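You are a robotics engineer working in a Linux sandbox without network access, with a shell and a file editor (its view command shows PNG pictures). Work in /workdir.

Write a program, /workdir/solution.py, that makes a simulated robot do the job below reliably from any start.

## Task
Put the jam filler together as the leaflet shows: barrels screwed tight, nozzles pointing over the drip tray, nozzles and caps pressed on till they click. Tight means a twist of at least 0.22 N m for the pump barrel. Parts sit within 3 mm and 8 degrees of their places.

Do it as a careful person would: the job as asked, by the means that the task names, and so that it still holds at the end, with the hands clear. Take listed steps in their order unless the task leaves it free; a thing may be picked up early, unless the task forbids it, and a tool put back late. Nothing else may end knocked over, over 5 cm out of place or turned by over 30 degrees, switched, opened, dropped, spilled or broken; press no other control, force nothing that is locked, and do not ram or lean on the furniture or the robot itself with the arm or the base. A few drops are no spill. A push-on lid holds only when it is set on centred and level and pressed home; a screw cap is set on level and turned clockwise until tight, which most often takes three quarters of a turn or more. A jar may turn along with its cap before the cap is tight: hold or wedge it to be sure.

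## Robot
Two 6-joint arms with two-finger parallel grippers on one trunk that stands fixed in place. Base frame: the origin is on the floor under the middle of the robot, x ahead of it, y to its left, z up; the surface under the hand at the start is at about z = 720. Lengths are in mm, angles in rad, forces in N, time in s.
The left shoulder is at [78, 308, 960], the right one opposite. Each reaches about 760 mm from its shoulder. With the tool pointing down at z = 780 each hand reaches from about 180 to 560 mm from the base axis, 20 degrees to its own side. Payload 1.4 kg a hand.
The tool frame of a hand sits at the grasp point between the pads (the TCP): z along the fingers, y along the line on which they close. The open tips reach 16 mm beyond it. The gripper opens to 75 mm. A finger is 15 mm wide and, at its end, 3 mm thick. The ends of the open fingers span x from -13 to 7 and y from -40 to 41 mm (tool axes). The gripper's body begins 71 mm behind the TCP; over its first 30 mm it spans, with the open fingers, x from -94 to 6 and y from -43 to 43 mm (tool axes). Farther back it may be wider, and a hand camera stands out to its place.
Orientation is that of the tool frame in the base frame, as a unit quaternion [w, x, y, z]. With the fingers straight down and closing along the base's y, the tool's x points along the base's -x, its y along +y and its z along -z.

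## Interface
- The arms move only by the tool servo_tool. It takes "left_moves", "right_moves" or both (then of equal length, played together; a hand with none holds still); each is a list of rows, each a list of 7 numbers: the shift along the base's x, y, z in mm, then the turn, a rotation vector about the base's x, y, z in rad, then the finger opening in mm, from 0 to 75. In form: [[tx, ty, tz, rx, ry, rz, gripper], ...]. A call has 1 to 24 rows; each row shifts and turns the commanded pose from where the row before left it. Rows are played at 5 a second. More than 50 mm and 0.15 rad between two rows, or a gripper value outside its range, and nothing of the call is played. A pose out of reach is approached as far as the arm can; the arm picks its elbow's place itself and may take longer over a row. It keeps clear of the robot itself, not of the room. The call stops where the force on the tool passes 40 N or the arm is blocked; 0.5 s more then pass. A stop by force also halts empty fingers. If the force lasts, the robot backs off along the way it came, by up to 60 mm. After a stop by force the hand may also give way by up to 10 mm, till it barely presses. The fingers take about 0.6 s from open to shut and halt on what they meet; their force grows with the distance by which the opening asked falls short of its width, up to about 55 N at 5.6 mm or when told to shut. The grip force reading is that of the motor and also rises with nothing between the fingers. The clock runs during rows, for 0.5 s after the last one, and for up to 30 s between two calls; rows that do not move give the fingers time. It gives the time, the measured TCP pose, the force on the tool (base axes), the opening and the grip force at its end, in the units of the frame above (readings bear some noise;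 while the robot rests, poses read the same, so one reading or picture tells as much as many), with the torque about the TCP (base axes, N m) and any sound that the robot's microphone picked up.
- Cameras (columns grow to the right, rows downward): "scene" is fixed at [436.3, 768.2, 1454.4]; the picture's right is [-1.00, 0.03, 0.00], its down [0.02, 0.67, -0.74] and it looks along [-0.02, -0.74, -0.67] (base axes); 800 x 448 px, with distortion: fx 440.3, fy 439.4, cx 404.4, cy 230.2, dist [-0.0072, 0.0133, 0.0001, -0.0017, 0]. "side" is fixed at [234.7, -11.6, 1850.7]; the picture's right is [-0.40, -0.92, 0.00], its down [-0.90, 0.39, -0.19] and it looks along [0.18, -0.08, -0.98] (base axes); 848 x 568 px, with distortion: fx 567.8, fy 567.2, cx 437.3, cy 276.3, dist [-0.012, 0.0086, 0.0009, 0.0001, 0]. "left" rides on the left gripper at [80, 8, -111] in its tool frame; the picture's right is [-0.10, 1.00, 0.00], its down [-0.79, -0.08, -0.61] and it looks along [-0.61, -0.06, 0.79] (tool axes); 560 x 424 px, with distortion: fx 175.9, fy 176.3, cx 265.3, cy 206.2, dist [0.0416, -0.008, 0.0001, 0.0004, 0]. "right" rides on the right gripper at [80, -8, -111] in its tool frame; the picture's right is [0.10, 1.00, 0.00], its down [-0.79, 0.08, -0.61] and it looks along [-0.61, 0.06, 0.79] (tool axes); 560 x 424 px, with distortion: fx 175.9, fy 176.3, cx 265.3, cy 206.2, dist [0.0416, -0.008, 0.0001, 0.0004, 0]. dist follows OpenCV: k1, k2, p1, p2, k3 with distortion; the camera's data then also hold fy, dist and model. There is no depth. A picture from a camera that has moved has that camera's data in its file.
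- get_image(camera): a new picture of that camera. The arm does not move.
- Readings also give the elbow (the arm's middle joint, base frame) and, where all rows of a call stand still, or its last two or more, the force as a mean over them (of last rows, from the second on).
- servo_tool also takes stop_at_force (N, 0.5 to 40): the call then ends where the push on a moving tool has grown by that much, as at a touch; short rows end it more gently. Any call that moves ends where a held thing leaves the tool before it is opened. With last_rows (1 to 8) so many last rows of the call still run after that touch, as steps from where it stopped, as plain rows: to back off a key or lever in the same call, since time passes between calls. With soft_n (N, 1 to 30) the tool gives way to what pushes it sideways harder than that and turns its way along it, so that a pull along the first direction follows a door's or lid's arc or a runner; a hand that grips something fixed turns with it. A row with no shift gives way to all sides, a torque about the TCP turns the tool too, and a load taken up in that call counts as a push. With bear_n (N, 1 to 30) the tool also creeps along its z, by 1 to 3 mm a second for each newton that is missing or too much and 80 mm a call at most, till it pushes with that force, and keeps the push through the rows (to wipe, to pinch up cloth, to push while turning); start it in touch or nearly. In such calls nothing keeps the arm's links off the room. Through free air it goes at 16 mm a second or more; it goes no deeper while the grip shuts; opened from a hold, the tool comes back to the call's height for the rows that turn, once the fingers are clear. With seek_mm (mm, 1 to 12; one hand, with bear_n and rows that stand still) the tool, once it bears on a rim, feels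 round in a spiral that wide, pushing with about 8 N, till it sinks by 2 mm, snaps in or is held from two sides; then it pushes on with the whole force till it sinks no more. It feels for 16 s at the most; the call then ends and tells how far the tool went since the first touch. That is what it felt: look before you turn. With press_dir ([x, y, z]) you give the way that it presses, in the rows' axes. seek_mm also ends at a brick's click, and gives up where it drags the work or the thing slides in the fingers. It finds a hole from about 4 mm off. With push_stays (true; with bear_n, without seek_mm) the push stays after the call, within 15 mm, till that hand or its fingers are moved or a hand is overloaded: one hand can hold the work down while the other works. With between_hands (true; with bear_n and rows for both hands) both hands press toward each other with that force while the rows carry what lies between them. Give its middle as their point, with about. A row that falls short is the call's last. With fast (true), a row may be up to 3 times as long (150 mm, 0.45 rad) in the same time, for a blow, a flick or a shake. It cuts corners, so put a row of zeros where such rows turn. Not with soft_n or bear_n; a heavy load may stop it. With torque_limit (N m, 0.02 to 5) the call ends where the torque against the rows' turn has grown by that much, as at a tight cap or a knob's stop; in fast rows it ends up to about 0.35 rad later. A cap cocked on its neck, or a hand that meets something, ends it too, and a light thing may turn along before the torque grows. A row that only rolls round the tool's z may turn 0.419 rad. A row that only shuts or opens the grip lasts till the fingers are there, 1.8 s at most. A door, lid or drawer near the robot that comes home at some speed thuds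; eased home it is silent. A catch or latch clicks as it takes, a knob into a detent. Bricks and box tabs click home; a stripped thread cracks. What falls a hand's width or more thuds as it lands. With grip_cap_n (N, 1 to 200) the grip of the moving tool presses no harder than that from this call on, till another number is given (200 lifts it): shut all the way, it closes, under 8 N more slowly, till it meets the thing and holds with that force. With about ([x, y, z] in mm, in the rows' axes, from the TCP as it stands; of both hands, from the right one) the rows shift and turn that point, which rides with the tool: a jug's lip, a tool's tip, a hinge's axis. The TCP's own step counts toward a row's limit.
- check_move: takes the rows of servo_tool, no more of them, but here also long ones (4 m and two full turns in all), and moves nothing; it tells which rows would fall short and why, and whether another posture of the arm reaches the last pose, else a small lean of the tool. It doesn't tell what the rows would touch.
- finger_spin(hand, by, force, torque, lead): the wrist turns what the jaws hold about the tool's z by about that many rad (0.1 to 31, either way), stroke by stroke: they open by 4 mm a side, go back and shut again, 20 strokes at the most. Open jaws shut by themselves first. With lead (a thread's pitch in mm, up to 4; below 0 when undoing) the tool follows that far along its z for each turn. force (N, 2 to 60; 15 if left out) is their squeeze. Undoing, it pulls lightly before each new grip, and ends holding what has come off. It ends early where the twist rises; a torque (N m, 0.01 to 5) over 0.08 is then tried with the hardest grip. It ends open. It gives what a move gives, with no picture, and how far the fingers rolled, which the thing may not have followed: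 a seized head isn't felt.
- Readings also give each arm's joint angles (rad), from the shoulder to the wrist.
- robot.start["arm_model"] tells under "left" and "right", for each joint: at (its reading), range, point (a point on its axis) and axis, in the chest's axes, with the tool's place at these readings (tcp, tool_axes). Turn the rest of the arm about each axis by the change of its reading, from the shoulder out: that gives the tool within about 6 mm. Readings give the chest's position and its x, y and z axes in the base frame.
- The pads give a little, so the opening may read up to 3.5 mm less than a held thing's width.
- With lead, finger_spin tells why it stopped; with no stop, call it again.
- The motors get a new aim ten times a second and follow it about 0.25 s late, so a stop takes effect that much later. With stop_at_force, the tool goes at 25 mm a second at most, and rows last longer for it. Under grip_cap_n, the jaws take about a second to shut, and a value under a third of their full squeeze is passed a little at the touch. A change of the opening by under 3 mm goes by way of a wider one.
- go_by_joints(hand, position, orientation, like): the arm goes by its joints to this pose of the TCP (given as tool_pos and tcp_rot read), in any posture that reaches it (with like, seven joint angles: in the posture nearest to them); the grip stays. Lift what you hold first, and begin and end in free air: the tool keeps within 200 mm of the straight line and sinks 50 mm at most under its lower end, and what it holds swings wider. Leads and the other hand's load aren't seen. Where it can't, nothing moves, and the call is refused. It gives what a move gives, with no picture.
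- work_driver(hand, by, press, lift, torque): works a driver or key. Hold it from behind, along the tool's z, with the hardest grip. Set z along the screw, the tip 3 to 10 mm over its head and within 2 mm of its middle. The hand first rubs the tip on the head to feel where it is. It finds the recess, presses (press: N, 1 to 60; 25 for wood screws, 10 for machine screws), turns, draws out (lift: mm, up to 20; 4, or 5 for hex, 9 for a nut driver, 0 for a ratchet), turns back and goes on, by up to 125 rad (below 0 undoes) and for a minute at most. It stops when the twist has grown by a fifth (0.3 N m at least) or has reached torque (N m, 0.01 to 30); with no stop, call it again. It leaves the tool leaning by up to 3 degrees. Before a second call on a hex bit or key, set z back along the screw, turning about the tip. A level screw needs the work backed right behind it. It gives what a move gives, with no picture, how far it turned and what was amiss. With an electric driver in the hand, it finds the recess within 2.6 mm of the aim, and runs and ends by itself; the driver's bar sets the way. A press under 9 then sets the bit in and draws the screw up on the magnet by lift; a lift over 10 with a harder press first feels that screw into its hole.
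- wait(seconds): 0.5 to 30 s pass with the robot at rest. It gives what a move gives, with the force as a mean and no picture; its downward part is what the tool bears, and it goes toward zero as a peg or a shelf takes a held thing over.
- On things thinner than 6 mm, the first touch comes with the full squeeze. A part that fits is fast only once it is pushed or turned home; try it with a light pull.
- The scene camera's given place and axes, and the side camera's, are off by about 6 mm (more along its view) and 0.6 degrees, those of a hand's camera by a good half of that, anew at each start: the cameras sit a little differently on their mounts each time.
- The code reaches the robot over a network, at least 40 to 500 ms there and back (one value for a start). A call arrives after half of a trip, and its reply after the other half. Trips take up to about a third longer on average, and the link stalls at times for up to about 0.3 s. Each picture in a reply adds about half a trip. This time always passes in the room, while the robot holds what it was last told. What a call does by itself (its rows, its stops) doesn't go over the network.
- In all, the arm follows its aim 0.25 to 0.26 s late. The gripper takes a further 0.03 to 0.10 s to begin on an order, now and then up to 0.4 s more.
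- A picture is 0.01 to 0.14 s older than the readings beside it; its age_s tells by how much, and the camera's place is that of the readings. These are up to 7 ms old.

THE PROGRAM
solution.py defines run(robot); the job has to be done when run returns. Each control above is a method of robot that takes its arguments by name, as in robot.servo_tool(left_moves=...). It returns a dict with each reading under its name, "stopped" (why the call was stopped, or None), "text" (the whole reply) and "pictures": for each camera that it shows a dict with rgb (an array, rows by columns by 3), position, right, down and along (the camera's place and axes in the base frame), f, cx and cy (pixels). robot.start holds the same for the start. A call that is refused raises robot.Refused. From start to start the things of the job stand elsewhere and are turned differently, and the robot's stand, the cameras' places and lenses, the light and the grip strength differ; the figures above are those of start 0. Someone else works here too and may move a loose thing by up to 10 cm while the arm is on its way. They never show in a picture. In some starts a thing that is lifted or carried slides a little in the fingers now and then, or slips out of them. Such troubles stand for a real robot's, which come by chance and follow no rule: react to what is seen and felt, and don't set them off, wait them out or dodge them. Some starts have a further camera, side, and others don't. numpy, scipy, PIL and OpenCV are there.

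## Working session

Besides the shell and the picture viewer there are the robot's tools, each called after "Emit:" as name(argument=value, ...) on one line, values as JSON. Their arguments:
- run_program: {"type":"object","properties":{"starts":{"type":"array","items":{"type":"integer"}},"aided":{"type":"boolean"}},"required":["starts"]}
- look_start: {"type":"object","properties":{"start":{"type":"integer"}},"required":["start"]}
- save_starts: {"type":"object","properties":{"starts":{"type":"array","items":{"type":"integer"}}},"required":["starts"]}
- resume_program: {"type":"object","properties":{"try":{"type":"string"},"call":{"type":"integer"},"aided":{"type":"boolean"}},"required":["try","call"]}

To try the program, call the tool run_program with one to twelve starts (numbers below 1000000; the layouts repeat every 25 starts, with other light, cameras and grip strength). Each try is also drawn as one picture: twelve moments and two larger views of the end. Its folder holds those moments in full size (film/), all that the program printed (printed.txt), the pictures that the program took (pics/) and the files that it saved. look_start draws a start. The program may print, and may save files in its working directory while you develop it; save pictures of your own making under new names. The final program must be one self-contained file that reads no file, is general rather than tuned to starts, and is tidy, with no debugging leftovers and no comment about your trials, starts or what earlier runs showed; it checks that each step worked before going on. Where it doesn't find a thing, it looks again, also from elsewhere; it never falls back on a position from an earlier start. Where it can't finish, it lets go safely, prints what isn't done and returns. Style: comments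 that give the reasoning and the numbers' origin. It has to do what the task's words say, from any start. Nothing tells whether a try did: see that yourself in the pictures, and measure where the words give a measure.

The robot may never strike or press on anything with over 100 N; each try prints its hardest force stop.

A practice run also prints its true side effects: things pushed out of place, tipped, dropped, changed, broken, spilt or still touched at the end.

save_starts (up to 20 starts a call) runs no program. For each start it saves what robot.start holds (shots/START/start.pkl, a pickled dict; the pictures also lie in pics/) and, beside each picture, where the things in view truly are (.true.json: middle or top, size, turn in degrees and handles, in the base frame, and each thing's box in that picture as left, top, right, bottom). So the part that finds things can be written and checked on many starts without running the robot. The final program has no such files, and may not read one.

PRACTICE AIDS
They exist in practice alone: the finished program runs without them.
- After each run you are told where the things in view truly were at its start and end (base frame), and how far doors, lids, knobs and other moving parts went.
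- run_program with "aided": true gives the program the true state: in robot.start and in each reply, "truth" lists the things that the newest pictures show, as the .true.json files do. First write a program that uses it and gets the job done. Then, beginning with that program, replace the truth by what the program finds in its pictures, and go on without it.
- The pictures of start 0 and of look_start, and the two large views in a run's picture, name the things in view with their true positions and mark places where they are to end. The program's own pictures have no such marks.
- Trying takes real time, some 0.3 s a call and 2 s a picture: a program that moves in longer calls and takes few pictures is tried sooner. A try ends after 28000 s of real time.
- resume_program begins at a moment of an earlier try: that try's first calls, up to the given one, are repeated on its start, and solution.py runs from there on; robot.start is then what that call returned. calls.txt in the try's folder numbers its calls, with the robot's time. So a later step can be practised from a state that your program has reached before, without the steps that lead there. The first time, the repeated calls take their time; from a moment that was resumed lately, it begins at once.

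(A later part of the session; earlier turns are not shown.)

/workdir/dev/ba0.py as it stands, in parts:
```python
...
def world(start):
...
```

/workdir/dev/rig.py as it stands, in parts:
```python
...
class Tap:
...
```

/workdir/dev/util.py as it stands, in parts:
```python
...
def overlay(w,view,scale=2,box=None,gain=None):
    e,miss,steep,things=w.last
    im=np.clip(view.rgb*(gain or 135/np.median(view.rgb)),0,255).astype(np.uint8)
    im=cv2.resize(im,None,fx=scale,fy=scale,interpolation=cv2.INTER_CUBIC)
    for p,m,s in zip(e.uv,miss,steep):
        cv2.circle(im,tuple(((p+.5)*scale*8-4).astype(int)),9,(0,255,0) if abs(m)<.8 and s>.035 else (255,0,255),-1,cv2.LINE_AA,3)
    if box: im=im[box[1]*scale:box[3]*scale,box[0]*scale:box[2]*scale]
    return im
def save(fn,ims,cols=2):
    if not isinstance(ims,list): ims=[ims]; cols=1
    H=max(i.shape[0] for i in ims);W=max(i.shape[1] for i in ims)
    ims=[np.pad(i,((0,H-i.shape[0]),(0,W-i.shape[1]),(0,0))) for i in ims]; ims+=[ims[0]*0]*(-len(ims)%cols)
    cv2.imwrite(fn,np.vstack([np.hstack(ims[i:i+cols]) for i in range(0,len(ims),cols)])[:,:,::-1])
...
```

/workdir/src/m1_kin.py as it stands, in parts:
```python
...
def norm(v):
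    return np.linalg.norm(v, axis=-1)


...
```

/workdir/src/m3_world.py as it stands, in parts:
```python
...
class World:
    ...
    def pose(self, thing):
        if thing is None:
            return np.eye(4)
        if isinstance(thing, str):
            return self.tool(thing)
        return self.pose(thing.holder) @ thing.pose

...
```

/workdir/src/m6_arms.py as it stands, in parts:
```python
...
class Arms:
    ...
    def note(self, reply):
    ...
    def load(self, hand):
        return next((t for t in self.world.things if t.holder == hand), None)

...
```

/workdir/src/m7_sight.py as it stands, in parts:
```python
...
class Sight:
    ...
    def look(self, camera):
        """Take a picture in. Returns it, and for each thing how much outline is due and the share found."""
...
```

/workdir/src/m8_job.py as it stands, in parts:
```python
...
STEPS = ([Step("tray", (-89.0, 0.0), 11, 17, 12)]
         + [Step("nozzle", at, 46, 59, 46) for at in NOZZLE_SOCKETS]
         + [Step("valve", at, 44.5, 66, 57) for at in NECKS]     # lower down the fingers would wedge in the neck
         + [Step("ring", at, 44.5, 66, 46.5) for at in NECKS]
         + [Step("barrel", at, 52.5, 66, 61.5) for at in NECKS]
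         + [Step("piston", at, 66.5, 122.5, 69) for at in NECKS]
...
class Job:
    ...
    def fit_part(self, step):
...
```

```bash
cd /workdir/dev; export OMP_NUM_THREADS=1 OPENBLAS_NUM_THREADS=1; cp -r ../src /workdir/src018; cat > replay.py <<'E'
"""replay a recorded run through the current code, leniently"""
from rig import *
import glob,calls
class End(Exception): pass
def sig(n,k):
    if n!='servo_tool': return n,k.get('camera')
    h='left' if 'left_moves' in k else 'right'
    return n,h,round(k[h+'_moves'][-1][6])==0,tuple(sorted(a for a in k if a in('bear_n','seek_mm','torque_limit','grip_cap_n')))
class Replay:
    Refused=End
    def __init__(s,run,n):
        s.dir=glob.glob(f'/workdir/runs/{run}*')[0]; s.L=calls.load(run); s.i=n
        pics=sorted((p for p in glob.glob(s.dir+'/pics/*.png') if not p.split('/')[-1].startswith('000')),key=lambda p:int(p.split('/')[-1].split('_')[0]))
        s.pic=dict(zip([i for i,l in enumerate(s.L) if l[0]=='get_image'],pics)); s.start=s.L[0][2]; s.last=s.L[n][2]; s.tap=None
    def __getattr__(s,name):
        def call(**k):
            want=sig(name,k); plain=lambda g:g[0]=='go_by_joints' or g[0]=='servo_tool' and not g[3]
            j=s.i+1
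            while j<len(s.L) and sig(*s.L[j][:2])!=want and (plain(sig(*s.L[j][:2])) or s.L[j][1].get('camera')=='scene') and not plain(want): j+=1
            if j>=len(s.L): raise End('end')
            if sig(*s.L[j][:2])!=want:
                if plain(want): s.tap.n=s.i-1; return dict(s.last,stopped=None)
                raise End(f'diverged at {s.i}: {want}')
            if name=='get_image' and j>s.i+1: s.job.arms.note(next(s.L[m][2] for m in range(j-1,0,-1) if s.L[m][0]!='get_image'))
            s.i=j; s.tap.n=j-1; r=s.L[j][2]
            if name=='get_image':
                c=k['camera']; return dict(r,pictures={c:dict(r['pictures'][c],rgb=cv2.imread(s.pic[j])[:,:,::-1])})
            s.last=r; return r
        return call
def setup(run,step,out='/tmp/rp'):
    d=glob.glob(f'/workdir/runs/{run}*')[0]; os.makedirs(out,exist_ok=True); os.chdir(out)
    job,n,_=pickle.load(open(f'{d}/cp_{step}.pkl','rb')); R=Replay(run,n); R.job=job; job.arms.robot=R.tap=Tap(R,n); R.tap.truth=R.last.get('truth')
    for t in job.world.things: t.shape=SHAPES[t.kind]
    job.fitted={STEPS[i]:p for i,p in enumerate(job.fitted.values())}
    return job,R
E
cat > t8.py <<'E'
from replay import *
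run,step=sys.argv[1],int(sys.argv[2]); want=[int(a) for a in sys.argv[3:]]
job,R=setup(run,step); ims=[]; look=Sight.look
def hook(self,c):
    v,s=look(self,c)
    if want and R.i>=want[0]:
        want.pop(0); e,_,_,th=self.world.last; own=[i for i,t in enumerate(th) if t.kind==STEPS[step].kind]
        i=min(own,key=lambda i:norm(self.world.pose(th[i])[:3,3]-v.pose[:3,3])); u=e.uv[e.owner==i].mean(0).astype(int); box=(max(u[0]-70,0),max(u[1]-65,0),u[0]+70,u[1]+65)
        ims.append(overlay(self.world,v,3,box)); ims.append(cv2.resize(np.clip(v.rgb*(135/np.median(v.rgb)),0,255).astype(np.uint8),None,fx=3,fy=3,interpolation=cv2.INTER_CUBIC)[box[1]*3:box[3]*3,box[0]*3:box[2]*3])
    return v,s
Sight.look=hook
try: job.fit_part(STEPS[step])
except (End,Trouble) as e: print(e)
if ims: save('/tmp/a.png',ims[::2]+ims[1::2],len(ims)//2)
E
python t8.py 018_start103 8 340 362 378 392; grep -E "stroke|neck" /tmp/rp/log.txt | cut -c1-120 | head -8; grep -h stroke ../runs/018_*/log.txt | awk '{printf "%s%s ",$3,($5=="the"?"!":"")}'
```

```text
the left hand can't reach there
322   on neck t441 off[-0.2  0. ] z62.5 lean[-0.6  0.8] part 59/0.76 filler 0.64/211 L0 F[-3.3, 2.7, -0.2] w39.9  | d[3.
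329   stroke 88 M0.11  t452 off[ 0.1 -0. ] z61.7 lean[ 0.1 -0. ] part 73/0.78 filler 0.73/359 L0   | d[3.2 1.6] z61 tilt
336   stroke 88 M0.1  t464 off[ 0.1 -0. ] z61.7 lean[ 0.1 -0. ] part 0/0.00 filler 0.00/0 L1   | d[3.2 1.6] z61 tilt0
343   stroke 89 M0.08  t477 off[0.1 0. ] z66.5 lean[ 0.1 -0. ] part 73/0.42 filler 0.64/357 L1   | d[3.3 1.6] z60 tilt0
350   stroke 87 M0.09  t489 off[0.1 0. ] z66.5 lean[ 0.1 -0. ] part 0/0.00 filler 0.00/0 L1   | d[3.3 1.6] z59 tilt0
357   stroke 88 M0.11  t501 off[0.1 0. ] z66.5 lean[ 0.1 -0. ] part 0/0.00 filler 0.00/0 L1   | d[3.3 1.6] z59 tilt0
364   stroke 88 M0.11  t513 off[0.1 0. ] z66.5 lean[ 0.1 -0. ] part 0/0.00 filler 0.00/0 L1   | d[3.3 1.6] z58 tilt0
371   stroke 88 M0.08  t525 off[0.1 0. ] z66.5 lean[ 0.1 -0. ] part 0/0.00 filler 0.00/0 L1   | d[3.3 1.6] z57 tilt0
136 136 136 136 136 136 136 136 33! 7! 136 137 136 136 136 137 136 135 4! 6! 136 136 135 135 136 136 135 135 31! 5! 88 88 89 87 88 88 88 88 88 87 88 88 88 88 35! 20! 25! 134 134 135 134 134 134 134 134 123! 8! 7! 7! 8! 65 65 65 66 66 65 66 65 65 65 66 65 66 66 65 65 65 65 24! 18! 7! 135 136 135 135 135 137 135 135 20! 22! 103 103 104 102 103 104 103 103 103 103 61! 7! 135 136 135 135 135 136 135 136 96! 2! 136 136 135 135 136 135 136 136 4! 4! 136 137 136 136 135 136 136 135 95! 8! 103 103 103 103 103 102 103 103 102 102 60! 23! 
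```

View /tmp/a.png

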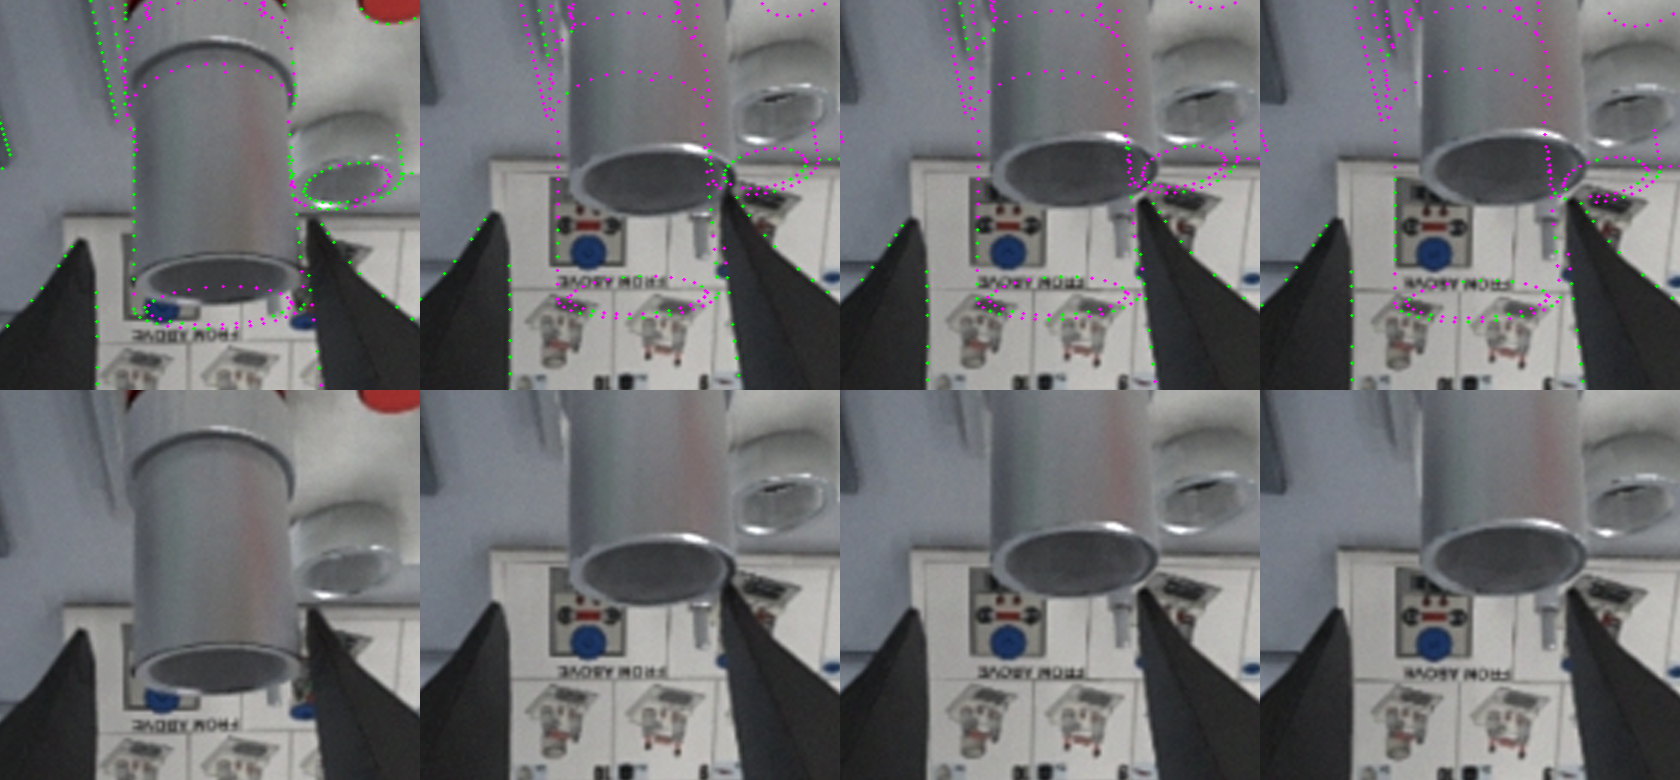

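```bash
cd /workdir; wc -l src/*.py dev/*.py; cat solution.py; cat src/m1_kin.py src/m2_shapes.py
```

```text
   145 src/m1_kin.py
   309 src/m2_shapes.py
   455 src/m3_world.py
   137 src/m4_find.py
   212 src/m5_plan.py
   151 src/m6_arms.py
   209 src/m7_sight.py
   296 src/m8_job.py
    67 dev/ba0.py
    56 dev/ba1.py
     8 dev/bases.py
    14 dev/calls.py
    20 dev/collect.py
    25 dev/err.py
    25 dev/err2.py
    54 dev/fing.py
   142 dev/geo.py
    21 dev/k0.py
    61 dev/kin.py
    15 dev/mv.py
    36 dev/prof.py
    35 dev/replay.py
    65 dev/rig.py
     9 dev/show.py
    28 dev/t1.py
     4 dev/t2.py
    28 dev/t3.py
    30 dev/t4.py
     8 dev/t5.py
    36 dev/t6.py
    15 dev/t7.py
    14 dev/t8.py
    55 dev/util.py
    90 dev/x1.py
  2875 total
import sys; sys.path[:0]=['/workdir/src','/workdir/dev']
from rig import *
cv2.setNumThreads(1)
def run(robot):
    job=Job(Tap(robot)); job.run(); job.arms.robot.log('END',len(job.fitted),'cpu',time.process_time())
import cv2
import numpy as np
from scipy.spatial.transform import Rotation

HANDS = ("left", "right")
UP = np.array([0.0, 0.0, 1.0])
TABLE = 720.0                       # height of the work surface, from the task


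# --------------------------------------------------------------------------
# Rigid motions, as 4 x 4 matrices (stacks of them where that saves loops)
# --------------------------------------------------------------------------

def turn(axis, angle):
    """Rotation about the x (0), y (1) or z (2) axis."""
    angle = np.asarray(angle, float)
    i, j = (axis + 1) % 3, (axis + 2) % 3
    out = np.zeros(angle.shape + (4, 4))
    out[..., axis, axis] = out[..., 3, 3] = 1
    out[..., i, i] = out[..., j, j] = np.cos(angle)
    out[..., j, i] = np.sin(angle)
    out[..., i, j] = -np.sin(angle)
    return out


def shift(x, y=None, z=None):
    v = np.asarray(x, float) if y is None else np.stack(np.broadcast_arrays(x, y, z), -1)
    out = np.zeros(v.shape[:-1] + (4, 4)) + np.eye(4)
    out[..., :3, 3] = v
    return out


def motion(step):
    """The motion of a shift (3 numbers) and a rotation vector (3 more)."""
    out = shift(step[:3])
    out[:3, :3] = cv2.Rodrigues(np.array(step[3:6], float))[0]
    return out


def between(a, b):
    """Shift and rotation vector, in the outer frame's axes, that take pose a to pose b."""
    spin = Rotation.from_matrix(b[..., :3, :3] @ np.swapaxes(a[..., :3, :3], -1, -2))
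    return np.concatenate([b[..., :3, 3] - a[..., :3, 3], spin.as_rotvec()], -1)


def stepped(pose, step):
    """The pose shifted, and turned about its own origin, in the outer frame's axes."""
    out = pose.copy()
    out[:3, :3] = motion(step)[:3, :3] @ pose[:3, :3]
    out[:3, 3] += step[:3]
    return out


def inv(pose):
    return np.linalg.inv(pose)


def apply(pose, points):
    return np.asarray(points, float) @ np.swapaxes(pose[..., :3, :3], -1, -2) + (
        pose[:3, 3] if pose.ndim == 2 else pose[..., None, :3, 3])


def yaw_of(pose):
    return np.arctan2(pose[..., 1, 0], pose[..., 0, 0])


def lean_of(pose):
    return float(np.arccos(np.clip(pose[2, 2], -1, 1)))


def wrap(angle):
    return (angle + np.pi) % (2 * np.pi) - np.pi


def norm(v):
    return np.linalg.norm(v, axis=-1)


DOWN = np.diag([-1.0, 1.0, -1.0, 1.0])


def tool(heading, tilt):
    """Fingers leaning by tilt from straight down toward heading; they close on a level line."""
    return turn(2, heading) @ turn(1, -np.asarray(tilt)) @ DOWN


# --------------------------------------------------------------------------
# Arm kinematics. The lengths and joint ranges are those of robot.start["arm_model"].
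# --------------------------------------------------------------------------

SIDE = {"left": 1.0, "right": -1.0}
UPPER, FORE, WRIST = 264.0, (245.0, 60.0), 74.0
WRIST_TO_TCP = np.array([44.0, 0.0, 166.3])
JOINT_LOW = np.array([-2.583, -1.536, 0.035, -1.536, 0.035, -2.059])
JOINT_HIGH = np.array([3.019, 2.059, 3.054, 1.536, 3.107, 2.059])
JOINT_AXES = (2, 1, 1, 1, 0, 2)


def shoulder(hand):
    return np.array([60.0, 300.0 * SIDE[hand], 960.0])


def chain(hand, q):
    """The frames of the six joints, and last that of the tool."""
    s, q = SIDE[hand], np.asarray(q, float)
    steps = ((shoulder(hand), -s * q[..., 0]), ((20, 0, 0), q[..., 1]),
             ((0, 0, UPPER), q[..., 2] - np.pi / 2), ((FORE[0], 0, FORE[1]), q[..., 3] - np.pi / 2),
             ((0, 0, -WRIST), s * (q[..., 4] - np.pi / 2)), ((0, 0, 0), s * q[..., 5]))
    frames = [np.eye(4)]
    for axis, (offset, angle) in zip(JOINT_AXES, steps):
        frames.append(frames[-1] @ shift(offset) @ turn(axis, angle))
    return frames[1:] + [frames[-1] @ DOWN @ shift(WRIST_TO_TCP)]


def forward(hand, q):
    return chain(hand, q)[-1]


def joint_lines(hand, frames):
    """A point on each joint's axis, and the axis."""
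    s = SIDE[hand]
    axes = [f[..., :3, a] * k for f, a, k in zip(frames, JOINT_AXES, (-s, 1, 1, 1, s, s))]
    return np.stack([f[..., :3, 3] for f in frames[:6]], -2), np.stack(axes, -2)


def inverse(hand, pose):
    """Joint angles with the elbow up, and how far (rad) they keep from every limit."""
    s = SIDE[hand]
    wrist = pose[..., :3, 3] - pose[..., :3, :3] @ WRIST_TO_TCP - shoulder(hand)
    swing = np.arctan2(wrist[..., 1], wrist[..., 0])
    m = turn(2, -swing) @ pose @ DOWN
    pitch = np.arctan2(m[..., 0, 2], m[..., 2, 2])
    u = np.hypot(wrist[..., 0], wrist[..., 1]) - 20 + WRIST * np.sin(pitch)
    z = wrist[..., 2] + WRIST * np.cos(pitch)
    fore = np.hypot(*FORE)
    cos = (u * u + z * z - UPPER ** 2 - fore ** 2) / (2 * UPPER * fore)
    bend = np.arccos(np.clip(cos, -1, 1))
    q2 = np.arctan2(u, z) - np.arctan2(fore * np.sin(bend), UPPER + fore * np.cos(bend))
    q3 = bend + np.arctan2(FORE[1], FORE[0])
    q = np.stack([-s * swing, q2, q3, pitch - q2 - q3 + np.pi,
                  np.pi / 2 - s * np.arcsin(np.clip(m[..., 1, 2], -1, 1)),
                  s * np.arctan2(m[..., 1, 0], m[..., 1, 1])], -1)
    # A nearly straight elbow is a limit too: there small steps of the tool need large ones of the joints.
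    room = np.minimum(np.minimum(q - JOINT_LOW, JOINT_HIGH - q).min(-1), bend - 0.2)
    return q, np.where(cos > 1, 0.8 - cos, room)
from m1_kin import *  #DEV
import sys  #DEV
from functools import cached_property
from scipy.spatial import ConvexHull


# --------------------------------------------------------------------------
# What the things look like. All sizes are measured from pictures of them.
# --------------------------------------------------------------------------

# For each paint, the change of colour on entering it from something grey. The three colours' rows are nearly
# at right angles to the colour itself, so shading on the part hardly shifts its edge. Steel mirrors the room,
# so any change counts there.
RED, GREEN, BLUE, DARK, LIGHT, STEEL = range(6)
PAINTS = np.array([[0.33, -0.45, -0.47], [-0.53, 0.46, -0.50], [-0.66, -0.30, 0.42],
                   [-1 / 3] * 3, [1 / 3] * 3, [0, 0, 0]], np.float32)


class Shape:
    """Edges to look for, spots of known colour, and solids that hide things and are in the way."""

    def __init__(self, paint=STEEL):
        self.paint = paint
        self.edges = np.zeros((0, 20))
        self.tubes, self.hulls = [], []
        self.spots = np.zeros((0, 3))
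        self.corners = np.zeros((0, 3))
        self.labels = []  #DEV

    def edge(self, paint, points, along, step, faces=(0, 0), radius=0.0, slope=0.0, side=0,
             trust=1.0, crease=0.0, sink=0.0):
        """Points of an edge between two faces or, with side, of the outline of a rod of that radius.

        An edge counts by trust where it is an outline. Where both its faces show it counts by crease,
        and seems sunk into the material by its rounding.
        """
        n = len(points)
        vectors = [np.broadcast_to(v, (n, 3)) for v in (points, along, *faces)]
        numbers = [np.broadcast_to(v, n) for v in (radius, slope, side, step, paint, trust, crease, sink)]
        f = sys._getframe(1); names = []  #DEV
        while f.f_code.co_name in ("line", "rim", "flanks", "tube", "box"): names.append(f.f_code.co_name); f = f.f_back  #DEV
        self.labels += [f"{f.f_lineno}:{names[0] if names else ''} z{np.mean(np.asarray(points)[:, 2]):.0f} " + (f"r{np.ptp(np.asarray(points)[:, 0]) / 2:.0f}" if names[:1] == ["rim"] else f"r{np.mean(radius):.0f}" if side else str(np.round(faces[1])))] * n  #DEV
        self.edges = np.vstack([self.edges, np.column_stack(vectors + numbers)])

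    def line(self, paint, a, b, faces, **more):
        a, b = np.array(a, float), np.array(b, float)
        n = max(2, int(norm(b - a) / 5))
        t = np.arange(1, n + 1)[:, None] / (n + 1)
        self.edge(paint, a + t * (b - a), (b - a) / norm(b - a), norm(b - a) / n, faces, **more)

    def rim(self, paint, r, z, up=1, out=1, at=(0, 0), radius=0.0, **more):
        """A level circle between a face that looks up (or down) and a wall that looks out (or in)."""
        n = int(12 + r)
        a = (np.arange(n) + 0.5) * 2 * np.pi / n
        radial = np.column_stack([np.cos(a), np.sin(a), 0 * a])
        self.edge(paint, (r - out * radius) * radial + (*at, z - up * radius), np.cross(UP, radial),
                  2 * np.pi * r / n, (up * UP, out * radial), radius, **more)

    def flanks(self, paint, a, b, r0, r1=None, **more):
        a, b, r1 = np.array(a, float), np.array(b, float), r0 if r1 is None else r1
        length = norm(b - a)
        n = max(1, int(length / 4))
        t = np.arange(1, n + 1) / (n + 1)
        for side in (-1, 1):
            self.edge(paint, a + t[:, None] * (b - a), (b - a) / length, length / n,
                      radius=r0 + t * (r1 - r0), slope=(r1 - r0) / length, side=side, **more)

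    def tube(self, paint, r, z0, z1, bore=0.0, at=(0, 0), show="top side foot", radius=0.0, **more):
        self.tubes.append((*at, bore, r, z0, z1))
        self.corners = np.vstack([self.corners] + [
            (at[0] + r * np.cos(a), at[1] + r * np.sin(a), z)
            for a in np.arange(12) * np.pi / 6 for z in (z0, z1)])
        if "top" in show:
            self.rim(paint, r, z1, at=at, radius=radius, **more)
        if "foot" in show:
            self.rim(paint, r, z0, up=-1, at=at, radius=min(radius, 1.0), **more)
        if "side" in show:
            self.flanks(paint, (*at, z0), (*at, z1), r, **more)

    def hull(self, points):
        self.hulls.append(np.unique(ConvexHull(points).equations.round(6), axis=0))
        self.corners = np.vstack([self.corners, points])

    def box(self, paint, xs, ys, zs, show="", radius=0.0, **more):
        self.hull([(x, y, z) for x in xs for y in ys for z in zs])
        x0, x1, y0, y1 = xs[0] + radius, xs[1] - radius, ys[0] + radius, ys[1] - radius
        sides = (((x0, y0), (x1, y0), (0, -1, 0)), ((x0, y1), (x1, y1), (0, 1, 0)),
                 ((x0, y0), (x0, y1), (-1, 0, 0)), ((x1, y0), (x1, y1), (1, 0, 0)))
        for name, z, face in (("top", zs[1] - radius, UP), ("foot", zs[0] + radius, -UP)):
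            for a, b, normal in sides if name in show else ():
                self.line(paint, (*a, z), (*b, z), (face, np.array(normal)), radius=radius, **more)

    @cached_property
    def ball(self):
        """The middle and radius of a ball round the solids."""
        middle = (self.corners.min(0) + self.corners.max(0)) / 2
        return middle, norm(self.corners - middle).max() + 2

    def ring_of_spots(self, r, z, n=8):
        a = np.arange(n) * 2 * np.pi / n
        self.spots = np.column_stack([r * np.cos(a), r * np.sin(a), np.full(n, z)])

    def outline(self, eye):
        """For an eye in the shape's frame: the edge points, their tangents and outward normals,
        paints and weights, and which of them are outline rather than crease."""
        e = self.edges
        centre, along, face1, face2 = e[:, 0:3], e[:, 3:6], e[:, 6:9], e[:, 9:12]
        radius, slope, side, _, paint, trust, crease, sink = e[:, 12:].T
        sight = eye - centre
        height = (sight * along).sum(1)
        toward = sight - height[:, None] * along
        distance = norm(toward) + 1e-9
        toward /= distance[:, None]
        across = np.cross(along, toward)
        shown = np.where(side != 0, 1, ((sight * face1).sum(1) > 0) * 1 + ((sight * face2).sum(1) > 0))
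        side = np.where(side != 0, side, np.sign((across * (face1 + face2)).sum(1)))
        cos = np.clip((radius + slope * height) / distance, -1, 1)
        out = cos[:, None] * toward + (side * np.sqrt(1 - cos * cos))[:, None] * across
        both = (shown == 2)[:, None]
        points = centre + np.where(both, (radius - sink)[:, None] * (face1 + face2), radius[:, None] * out)
        return (points, along + slope[:, None] * out, np.where(both, face2 - face1, out),
                paint.astype(int), np.choose(shown, (0, trust, crease)), shown == 1)

    def hides(self, eye, points, skin=1.0):
        """Which points lie behind or inside the solids, these being thinner by skin."""
        ray = points - eye
        ray[np.abs(ray) < 1e-9] = 1e-9
        hit = np.zeros(len(points), bool)
        flat = (ray[:, :2] ** 2).sum(1)
        for x, y, bore, r, z0, z1 in self.tubes:
            a, b = (z0 + skin - eye[2]) / ray[:, 2], (z1 - skin - eye[2]) / ray[:, 2]
            enter, leave = np.maximum(np.minimum(a, b), 0), np.minimum(np.maximum(a, b), 1)
            off = eye[:2] - (x, y)
            half = ray[:, :2] @ off
            near, first, last = (flat * t * t + 2 * half * t + off @ off
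                                 for t in (np.clip(-half / flat, enter, leave), enter, leave))
            in_wall = (bore == 0) | (np.maximum(first, last) > (bore + skin) ** 2)
            hit |= (enter < leave) & (near < (r - skin) ** 2) & in_wall
        for planes in self.hulls:
            rate = ray @ planes[:, :3].T
            t = -(planes[:, :3] @ eye + planes[:, 3] + skin) / np.where(rate == 0, 1e-9, rate)
            hit |= np.where(rate < 0, t, 0).max(1).clip(0) < np.where(rate >= 0, t, 1).min(1).clip(None, 1)
        return hit

    def distance(self, points):
        """How far the points lie outside the solids (below zero: inside)."""
        gap = np.full(len(points), np.inf)
        for x, y, bore, r, z0, z1 in self.tubes:
            rho = np.hypot(points[:, 0] - x, points[:, 1] - y)
            a = np.maximum(rho - r, bore - rho) if bore else rho - r
            b = np.maximum(points[:, 2] - z1, z0 - points[:, 2])
            gap = np.minimum(gap, np.where((a > 0) & (b > 0), np.hypot(a, b), np.maximum(a, b)))
        for planes in self.hulls:
            gap = np.minimum(gap, (points @ planes[:, :3].T + planes[:, 3]).max(1))
        return gap


# The filler's base has its origin on the table midway between the two necks, x away from the robot.
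NECKS = ((0.0, 60.0), (0.0, -60.0))
NOZZLE_SOCKETS = ((-40.0, 22.0), (-40.0, -22.0))
HOPPER_SOCKET = (72.0, 0.0)
# The rack has its origin under the hopper.
NOZZLE_HOLDERS = ((-75.0, 55.0), (-75.0, -55.0))


def part_shapes():
    shapes = {}

    s = shapes["base"] = Shape(LIGHT)
    s.box(LIGHT, (-123.3, 108.5), (-99.5, 99.5), (0, 11.5), "top", radius=1, trust=0.3)
    s.box(LIGHT, (-57, 100), (-87.7, 87.7), (14, 44), "top", radius=2, crease=0.3, sink=1.2)
    for places, r, bore, top in ((NECKS, 16.5, 12.3, 66), (NOZZLE_SOCKETS, 10.6, 6.1, 58.3),
                                 ((HOPPER_SOCKET,), 22.3, 17, 64)):
        for at in places:
            s.tube(STEEL, r, 44, top, bore, at, "top side", trust=0.25)
            s.rim(LIGHT, bore, top, out=-1, at=at, crease=0.7, sink=0.65)
    for y in (-60, 60):
        s.box(LIGHT, (-106, -71), (y - 3, y + 3), (14, 16.8), "top", trust=0.6)
    for x in (-118.5, -59):
        s.box(LIGHT, (x - 2.8, x + 2.8), (-29.5, 29.5), (14, 17), "top", trust=0.6)

    # What stands round the base and is only to be kept clear of: the walls, the leaflet, a tray of tarts.
    s = shapes["room"] = Shape()
    s.box(STEEL, (-600, 600), (-700, -620), (0, 900))
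    s.box(STEEL, (470, 600), (-700, 900), (0, 900))
    s.hull([(x, y, z) for y in (-225, 250) for x, z in ((205, 0), (340, 265), (400, 265), (400, 0))])
    s.box(STEEL, (-250, 200), (590, 800), (0, 35))

    s = shapes["rack"] = Shape(RED)         # it is told by the nozzles that stand in it
    s.spots = np.array([(x + a, y + b, 34.0) for x, y in NOZZLE_HOLDERS for a in (-4, 4) for b in (-4, 4)])
    s.box(DARK, (-99.3, 40.3), (-85.8, 85.8), (-0.8, 6), "top foot", trust=0.4)
    s.tube(DARK, 21.6, 6, 30, show="")
    for at in NOZZLE_HOLDERS:
        s.tube(DARK, 10, 6, 22, at=at, show="")

    s = shapes["tray"] = Shape(DARK)
    s.box(DARK, (-52, 52), (-22.8, 22.8), (0, 3), "foot")
    for sign in (-1, 1):
        s.box(DARK, sorted((52.5 * sign, 55 * sign)), (-25, 25), (2, 18))
        s.box(DARK, (-55, 55), sorted((22.5 * sign, 25 * sign)), (2, 18))
        s.line(DARK, (55 * sign, -22, 18), (55 * sign, 22, 18), (UP, (sign, 0, 0)))
        s.line(DARK, (-52, 25 * sign, 18), (52, 25 * sign, 18), (UP, (0, sign, 0)))
    s.spots = np.array([(x, y, 10.0) for x in (-45, -15, 15, 45) for y in (-16, 16)])

    s = shapes["nozzle"] = Shape(RED)
    s.tube(STEEL, 5, 0, 13, show="")
    s.tube(RED, 10.2, 13, 34)
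    s.box(STEEL, (-63.5, -10), (-3.5, 3.5), (20.5, 27.5))
    s.flanks(STEEL, (-12, 0, 24), (-57, 0, 24), 3.7)
    s.ring_of_spots(5, 24, 5)

    s = shapes["valve"] = Shape(GREEN)
    s.tube(GREEN, 11.3, 0.3, 10, radius=0.7)
    s.tube(GREEN, 6.6, 10, 20, show="top side", radius=0.7)
    s.ring_of_spots(6, 7, 5)

    s = shapes["ring"] = Shape(RED)
    s.tube(RED, 22.8, 0, 8, 17.3, radius=1)
    s.rim(RED, 17.2, 8, out=-1, radius=1)
    s.rim(RED, 17.2, 0, up=-1, out=-1, radius=1)
    s.ring_of_spots(20, 4, 10)

    s = shapes["barrel"] = Shape()
    s.tube(STEEL, 23.2, 0, 17, 17, show="side foot", trust=0.4)
    s.rim(DARK, 22.6, 17.9, trust=0, crease=0.6)
    s.tube(STEEL, 20.8, 17, 70, 17, show="side")
    s.rim(STEEL, 20.8, 70, trust=0.4)
    s.rim(LIGHT, 17.4, 70, out=-1, crease=1, sink=0.65)

    s = shapes["piston"] = Shape(BLUE)
    s.tube(BLUE, 16.2, 0, 15.7, radius=0.7)
    s.tube(STEEL, 7, 15.5, 74.6, show="top side")
    s.tube(STEEL, 4, 74.6, 98, show="side")
    s.ring_of_spots(12, 7)

    s = shapes["bar"] = Shape(RED)
    s.box(STEEL, (-75, 75), (-11, 11), (0, 8), "top", crease=0.5)
    s.box(STEEL, (-75, 75), (-10.8, 10.8), (0, 8), "foot", trust=0.4)
    s.box(RED, (-29.6, 29.6), (-10.2, 10.2), (8, 24), "top foot", radius=1)
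    for x in (-60, 60):
        s.rim(LIGHT, 4.8, 8.2, out=-1, at=(x, 0), crease=1)
    s.spots = np.array([(x, y, 16.0) for x in (-24, -8, 8, 24) for y in (-5, 5)])

    s = shapes["cap"] = Shape(DARK)
    s.tube(DARK, 11.3, 0, 21.5, radius=3)
    s.ring_of_spots(5, 11, 5)

    s = shapes["hopper"] = Shape()
    s.tube(STEEL, 16.2, 0, 18.5, show="side foot")
    s.tube(STEEL, 24, 23, 33, show="")
    s.tube(STEEL, 35, 31, 42, show="")
    s.flanks(STEEL, (0, 0, 18.5), (0, 0, 41.5), 16.2, 45)
    s.tube(STEEL, 45, 41.5, 118, 42.5, crease=0.3)

    s = shapes["follower"] = Shape(GREEN)
    s.tube(GREEN, 40.3, 0, 4.3, show="top foot")
    s.tube(GREEN, 4.9, 4, 43, show="side", trust=0.3)
    s.tube(GREEN, 8.4, 43, 59.6, radius=1.5)
    s.ring_of_spots(33, 2, 12)

    s = shapes["lid"] = Shape(BLUE)
    s.tube(BLUE, 38.2, 0, 7, show="foot")
    s.tube(BLUE, 47.7, 7, 11.5, show="top foot")
    s.tube(BLUE, 9.3, 11.5, 32, show="top side", trust=0.3)
    s.ring_of_spots(40, 9, 12)
    return shapes


# A finger, by levels along the tool's z: (z, how far it reaches back in x, its thickness).
# Its front is flat at x = 7 and its pad lies at half the opening.
FINGER = ((16, -6, 2.5), (14, -6.7, 2.5), (-2, -20.1, 4.3), (-20, -33.5, 9), (-34, -55, 15.3), (-58, -90, 25))


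def gripper_shapes():
    shapes = {}
    for sign in (-1, 1):
        s = shapes["finger", sign] = Shape(DARK)
        for levels in (FINGER[:4], FINGER[3:]):
            s.hull([(x, sign * y, z) for z, back, thick in levels
                    for x in (8.5, back - 2) for y in (-1.3, thick + 2)])
        outer = [(7, sign * y, z) for y, z in ((2.0, 14), (4.8, -4), (8.3, -18), (15.3, -34), (21.8, -50))]
        inner = [(back, 0, z) for z, back, _ in FINGER[1:4]]
        for a, b in zip(outer, outer[1:]):
            s.line(DARK, a, b, ((1, 0, 0), (0, sign, 0.3)))
        for a, b in zip(inner, inner[1:]):
            s.line(DARK, a, b, ((0, -sign, 0), (-0.7, 0, 0.7)))
    s = shapes["palm"] = Shape(DARK)
    s.box(DARK, (-94, 9), (-48, 48), (-90, -58))
    s.tube(DARK, 32, -190, -85, at=(-44, 0), show="")
    s.flanks(DARK, (-44, 0, -88), (-44, 0, -108), 28.17)
    for sign in (-1, 1):
        s.line(DARK, (-20, sign * 36.8, -85), (-55, sign * 36.8, -85), (-UP, (0, sign, 0)))

    # The links, in the frames of their joints, only as things in the way.
    s = shapes["upper arm"] = Shape()
    s.box(STEEL, (-45, 45), (-55, 55), (-45, UPPER + 45))
    s = shapes["forearm"] = Shape()
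    s.box(STEEL, (-40, FORE[0] + 35), (-45, 45), (10, 100))
    s = shapes["wrist"] = Shape()
    s.box(STEEL, (-40, 100), (-40, 40), (-WRIST - 35, 35))
    s = shapes["trunk"] = Shape()
    s.box(STEEL, (-135, 135), (-420, 420), (845, 910))
    s.tube(STEEL, 70, 0, 1300, show="")
    return shapes


SHAPES = {**part_shapes(), **gripper_shapes()}
KINDS = list(SHAPES)
ROUND = ("valve", "ring", "barrel", "piston", "cap", "hopper", "follower", "lid")
```

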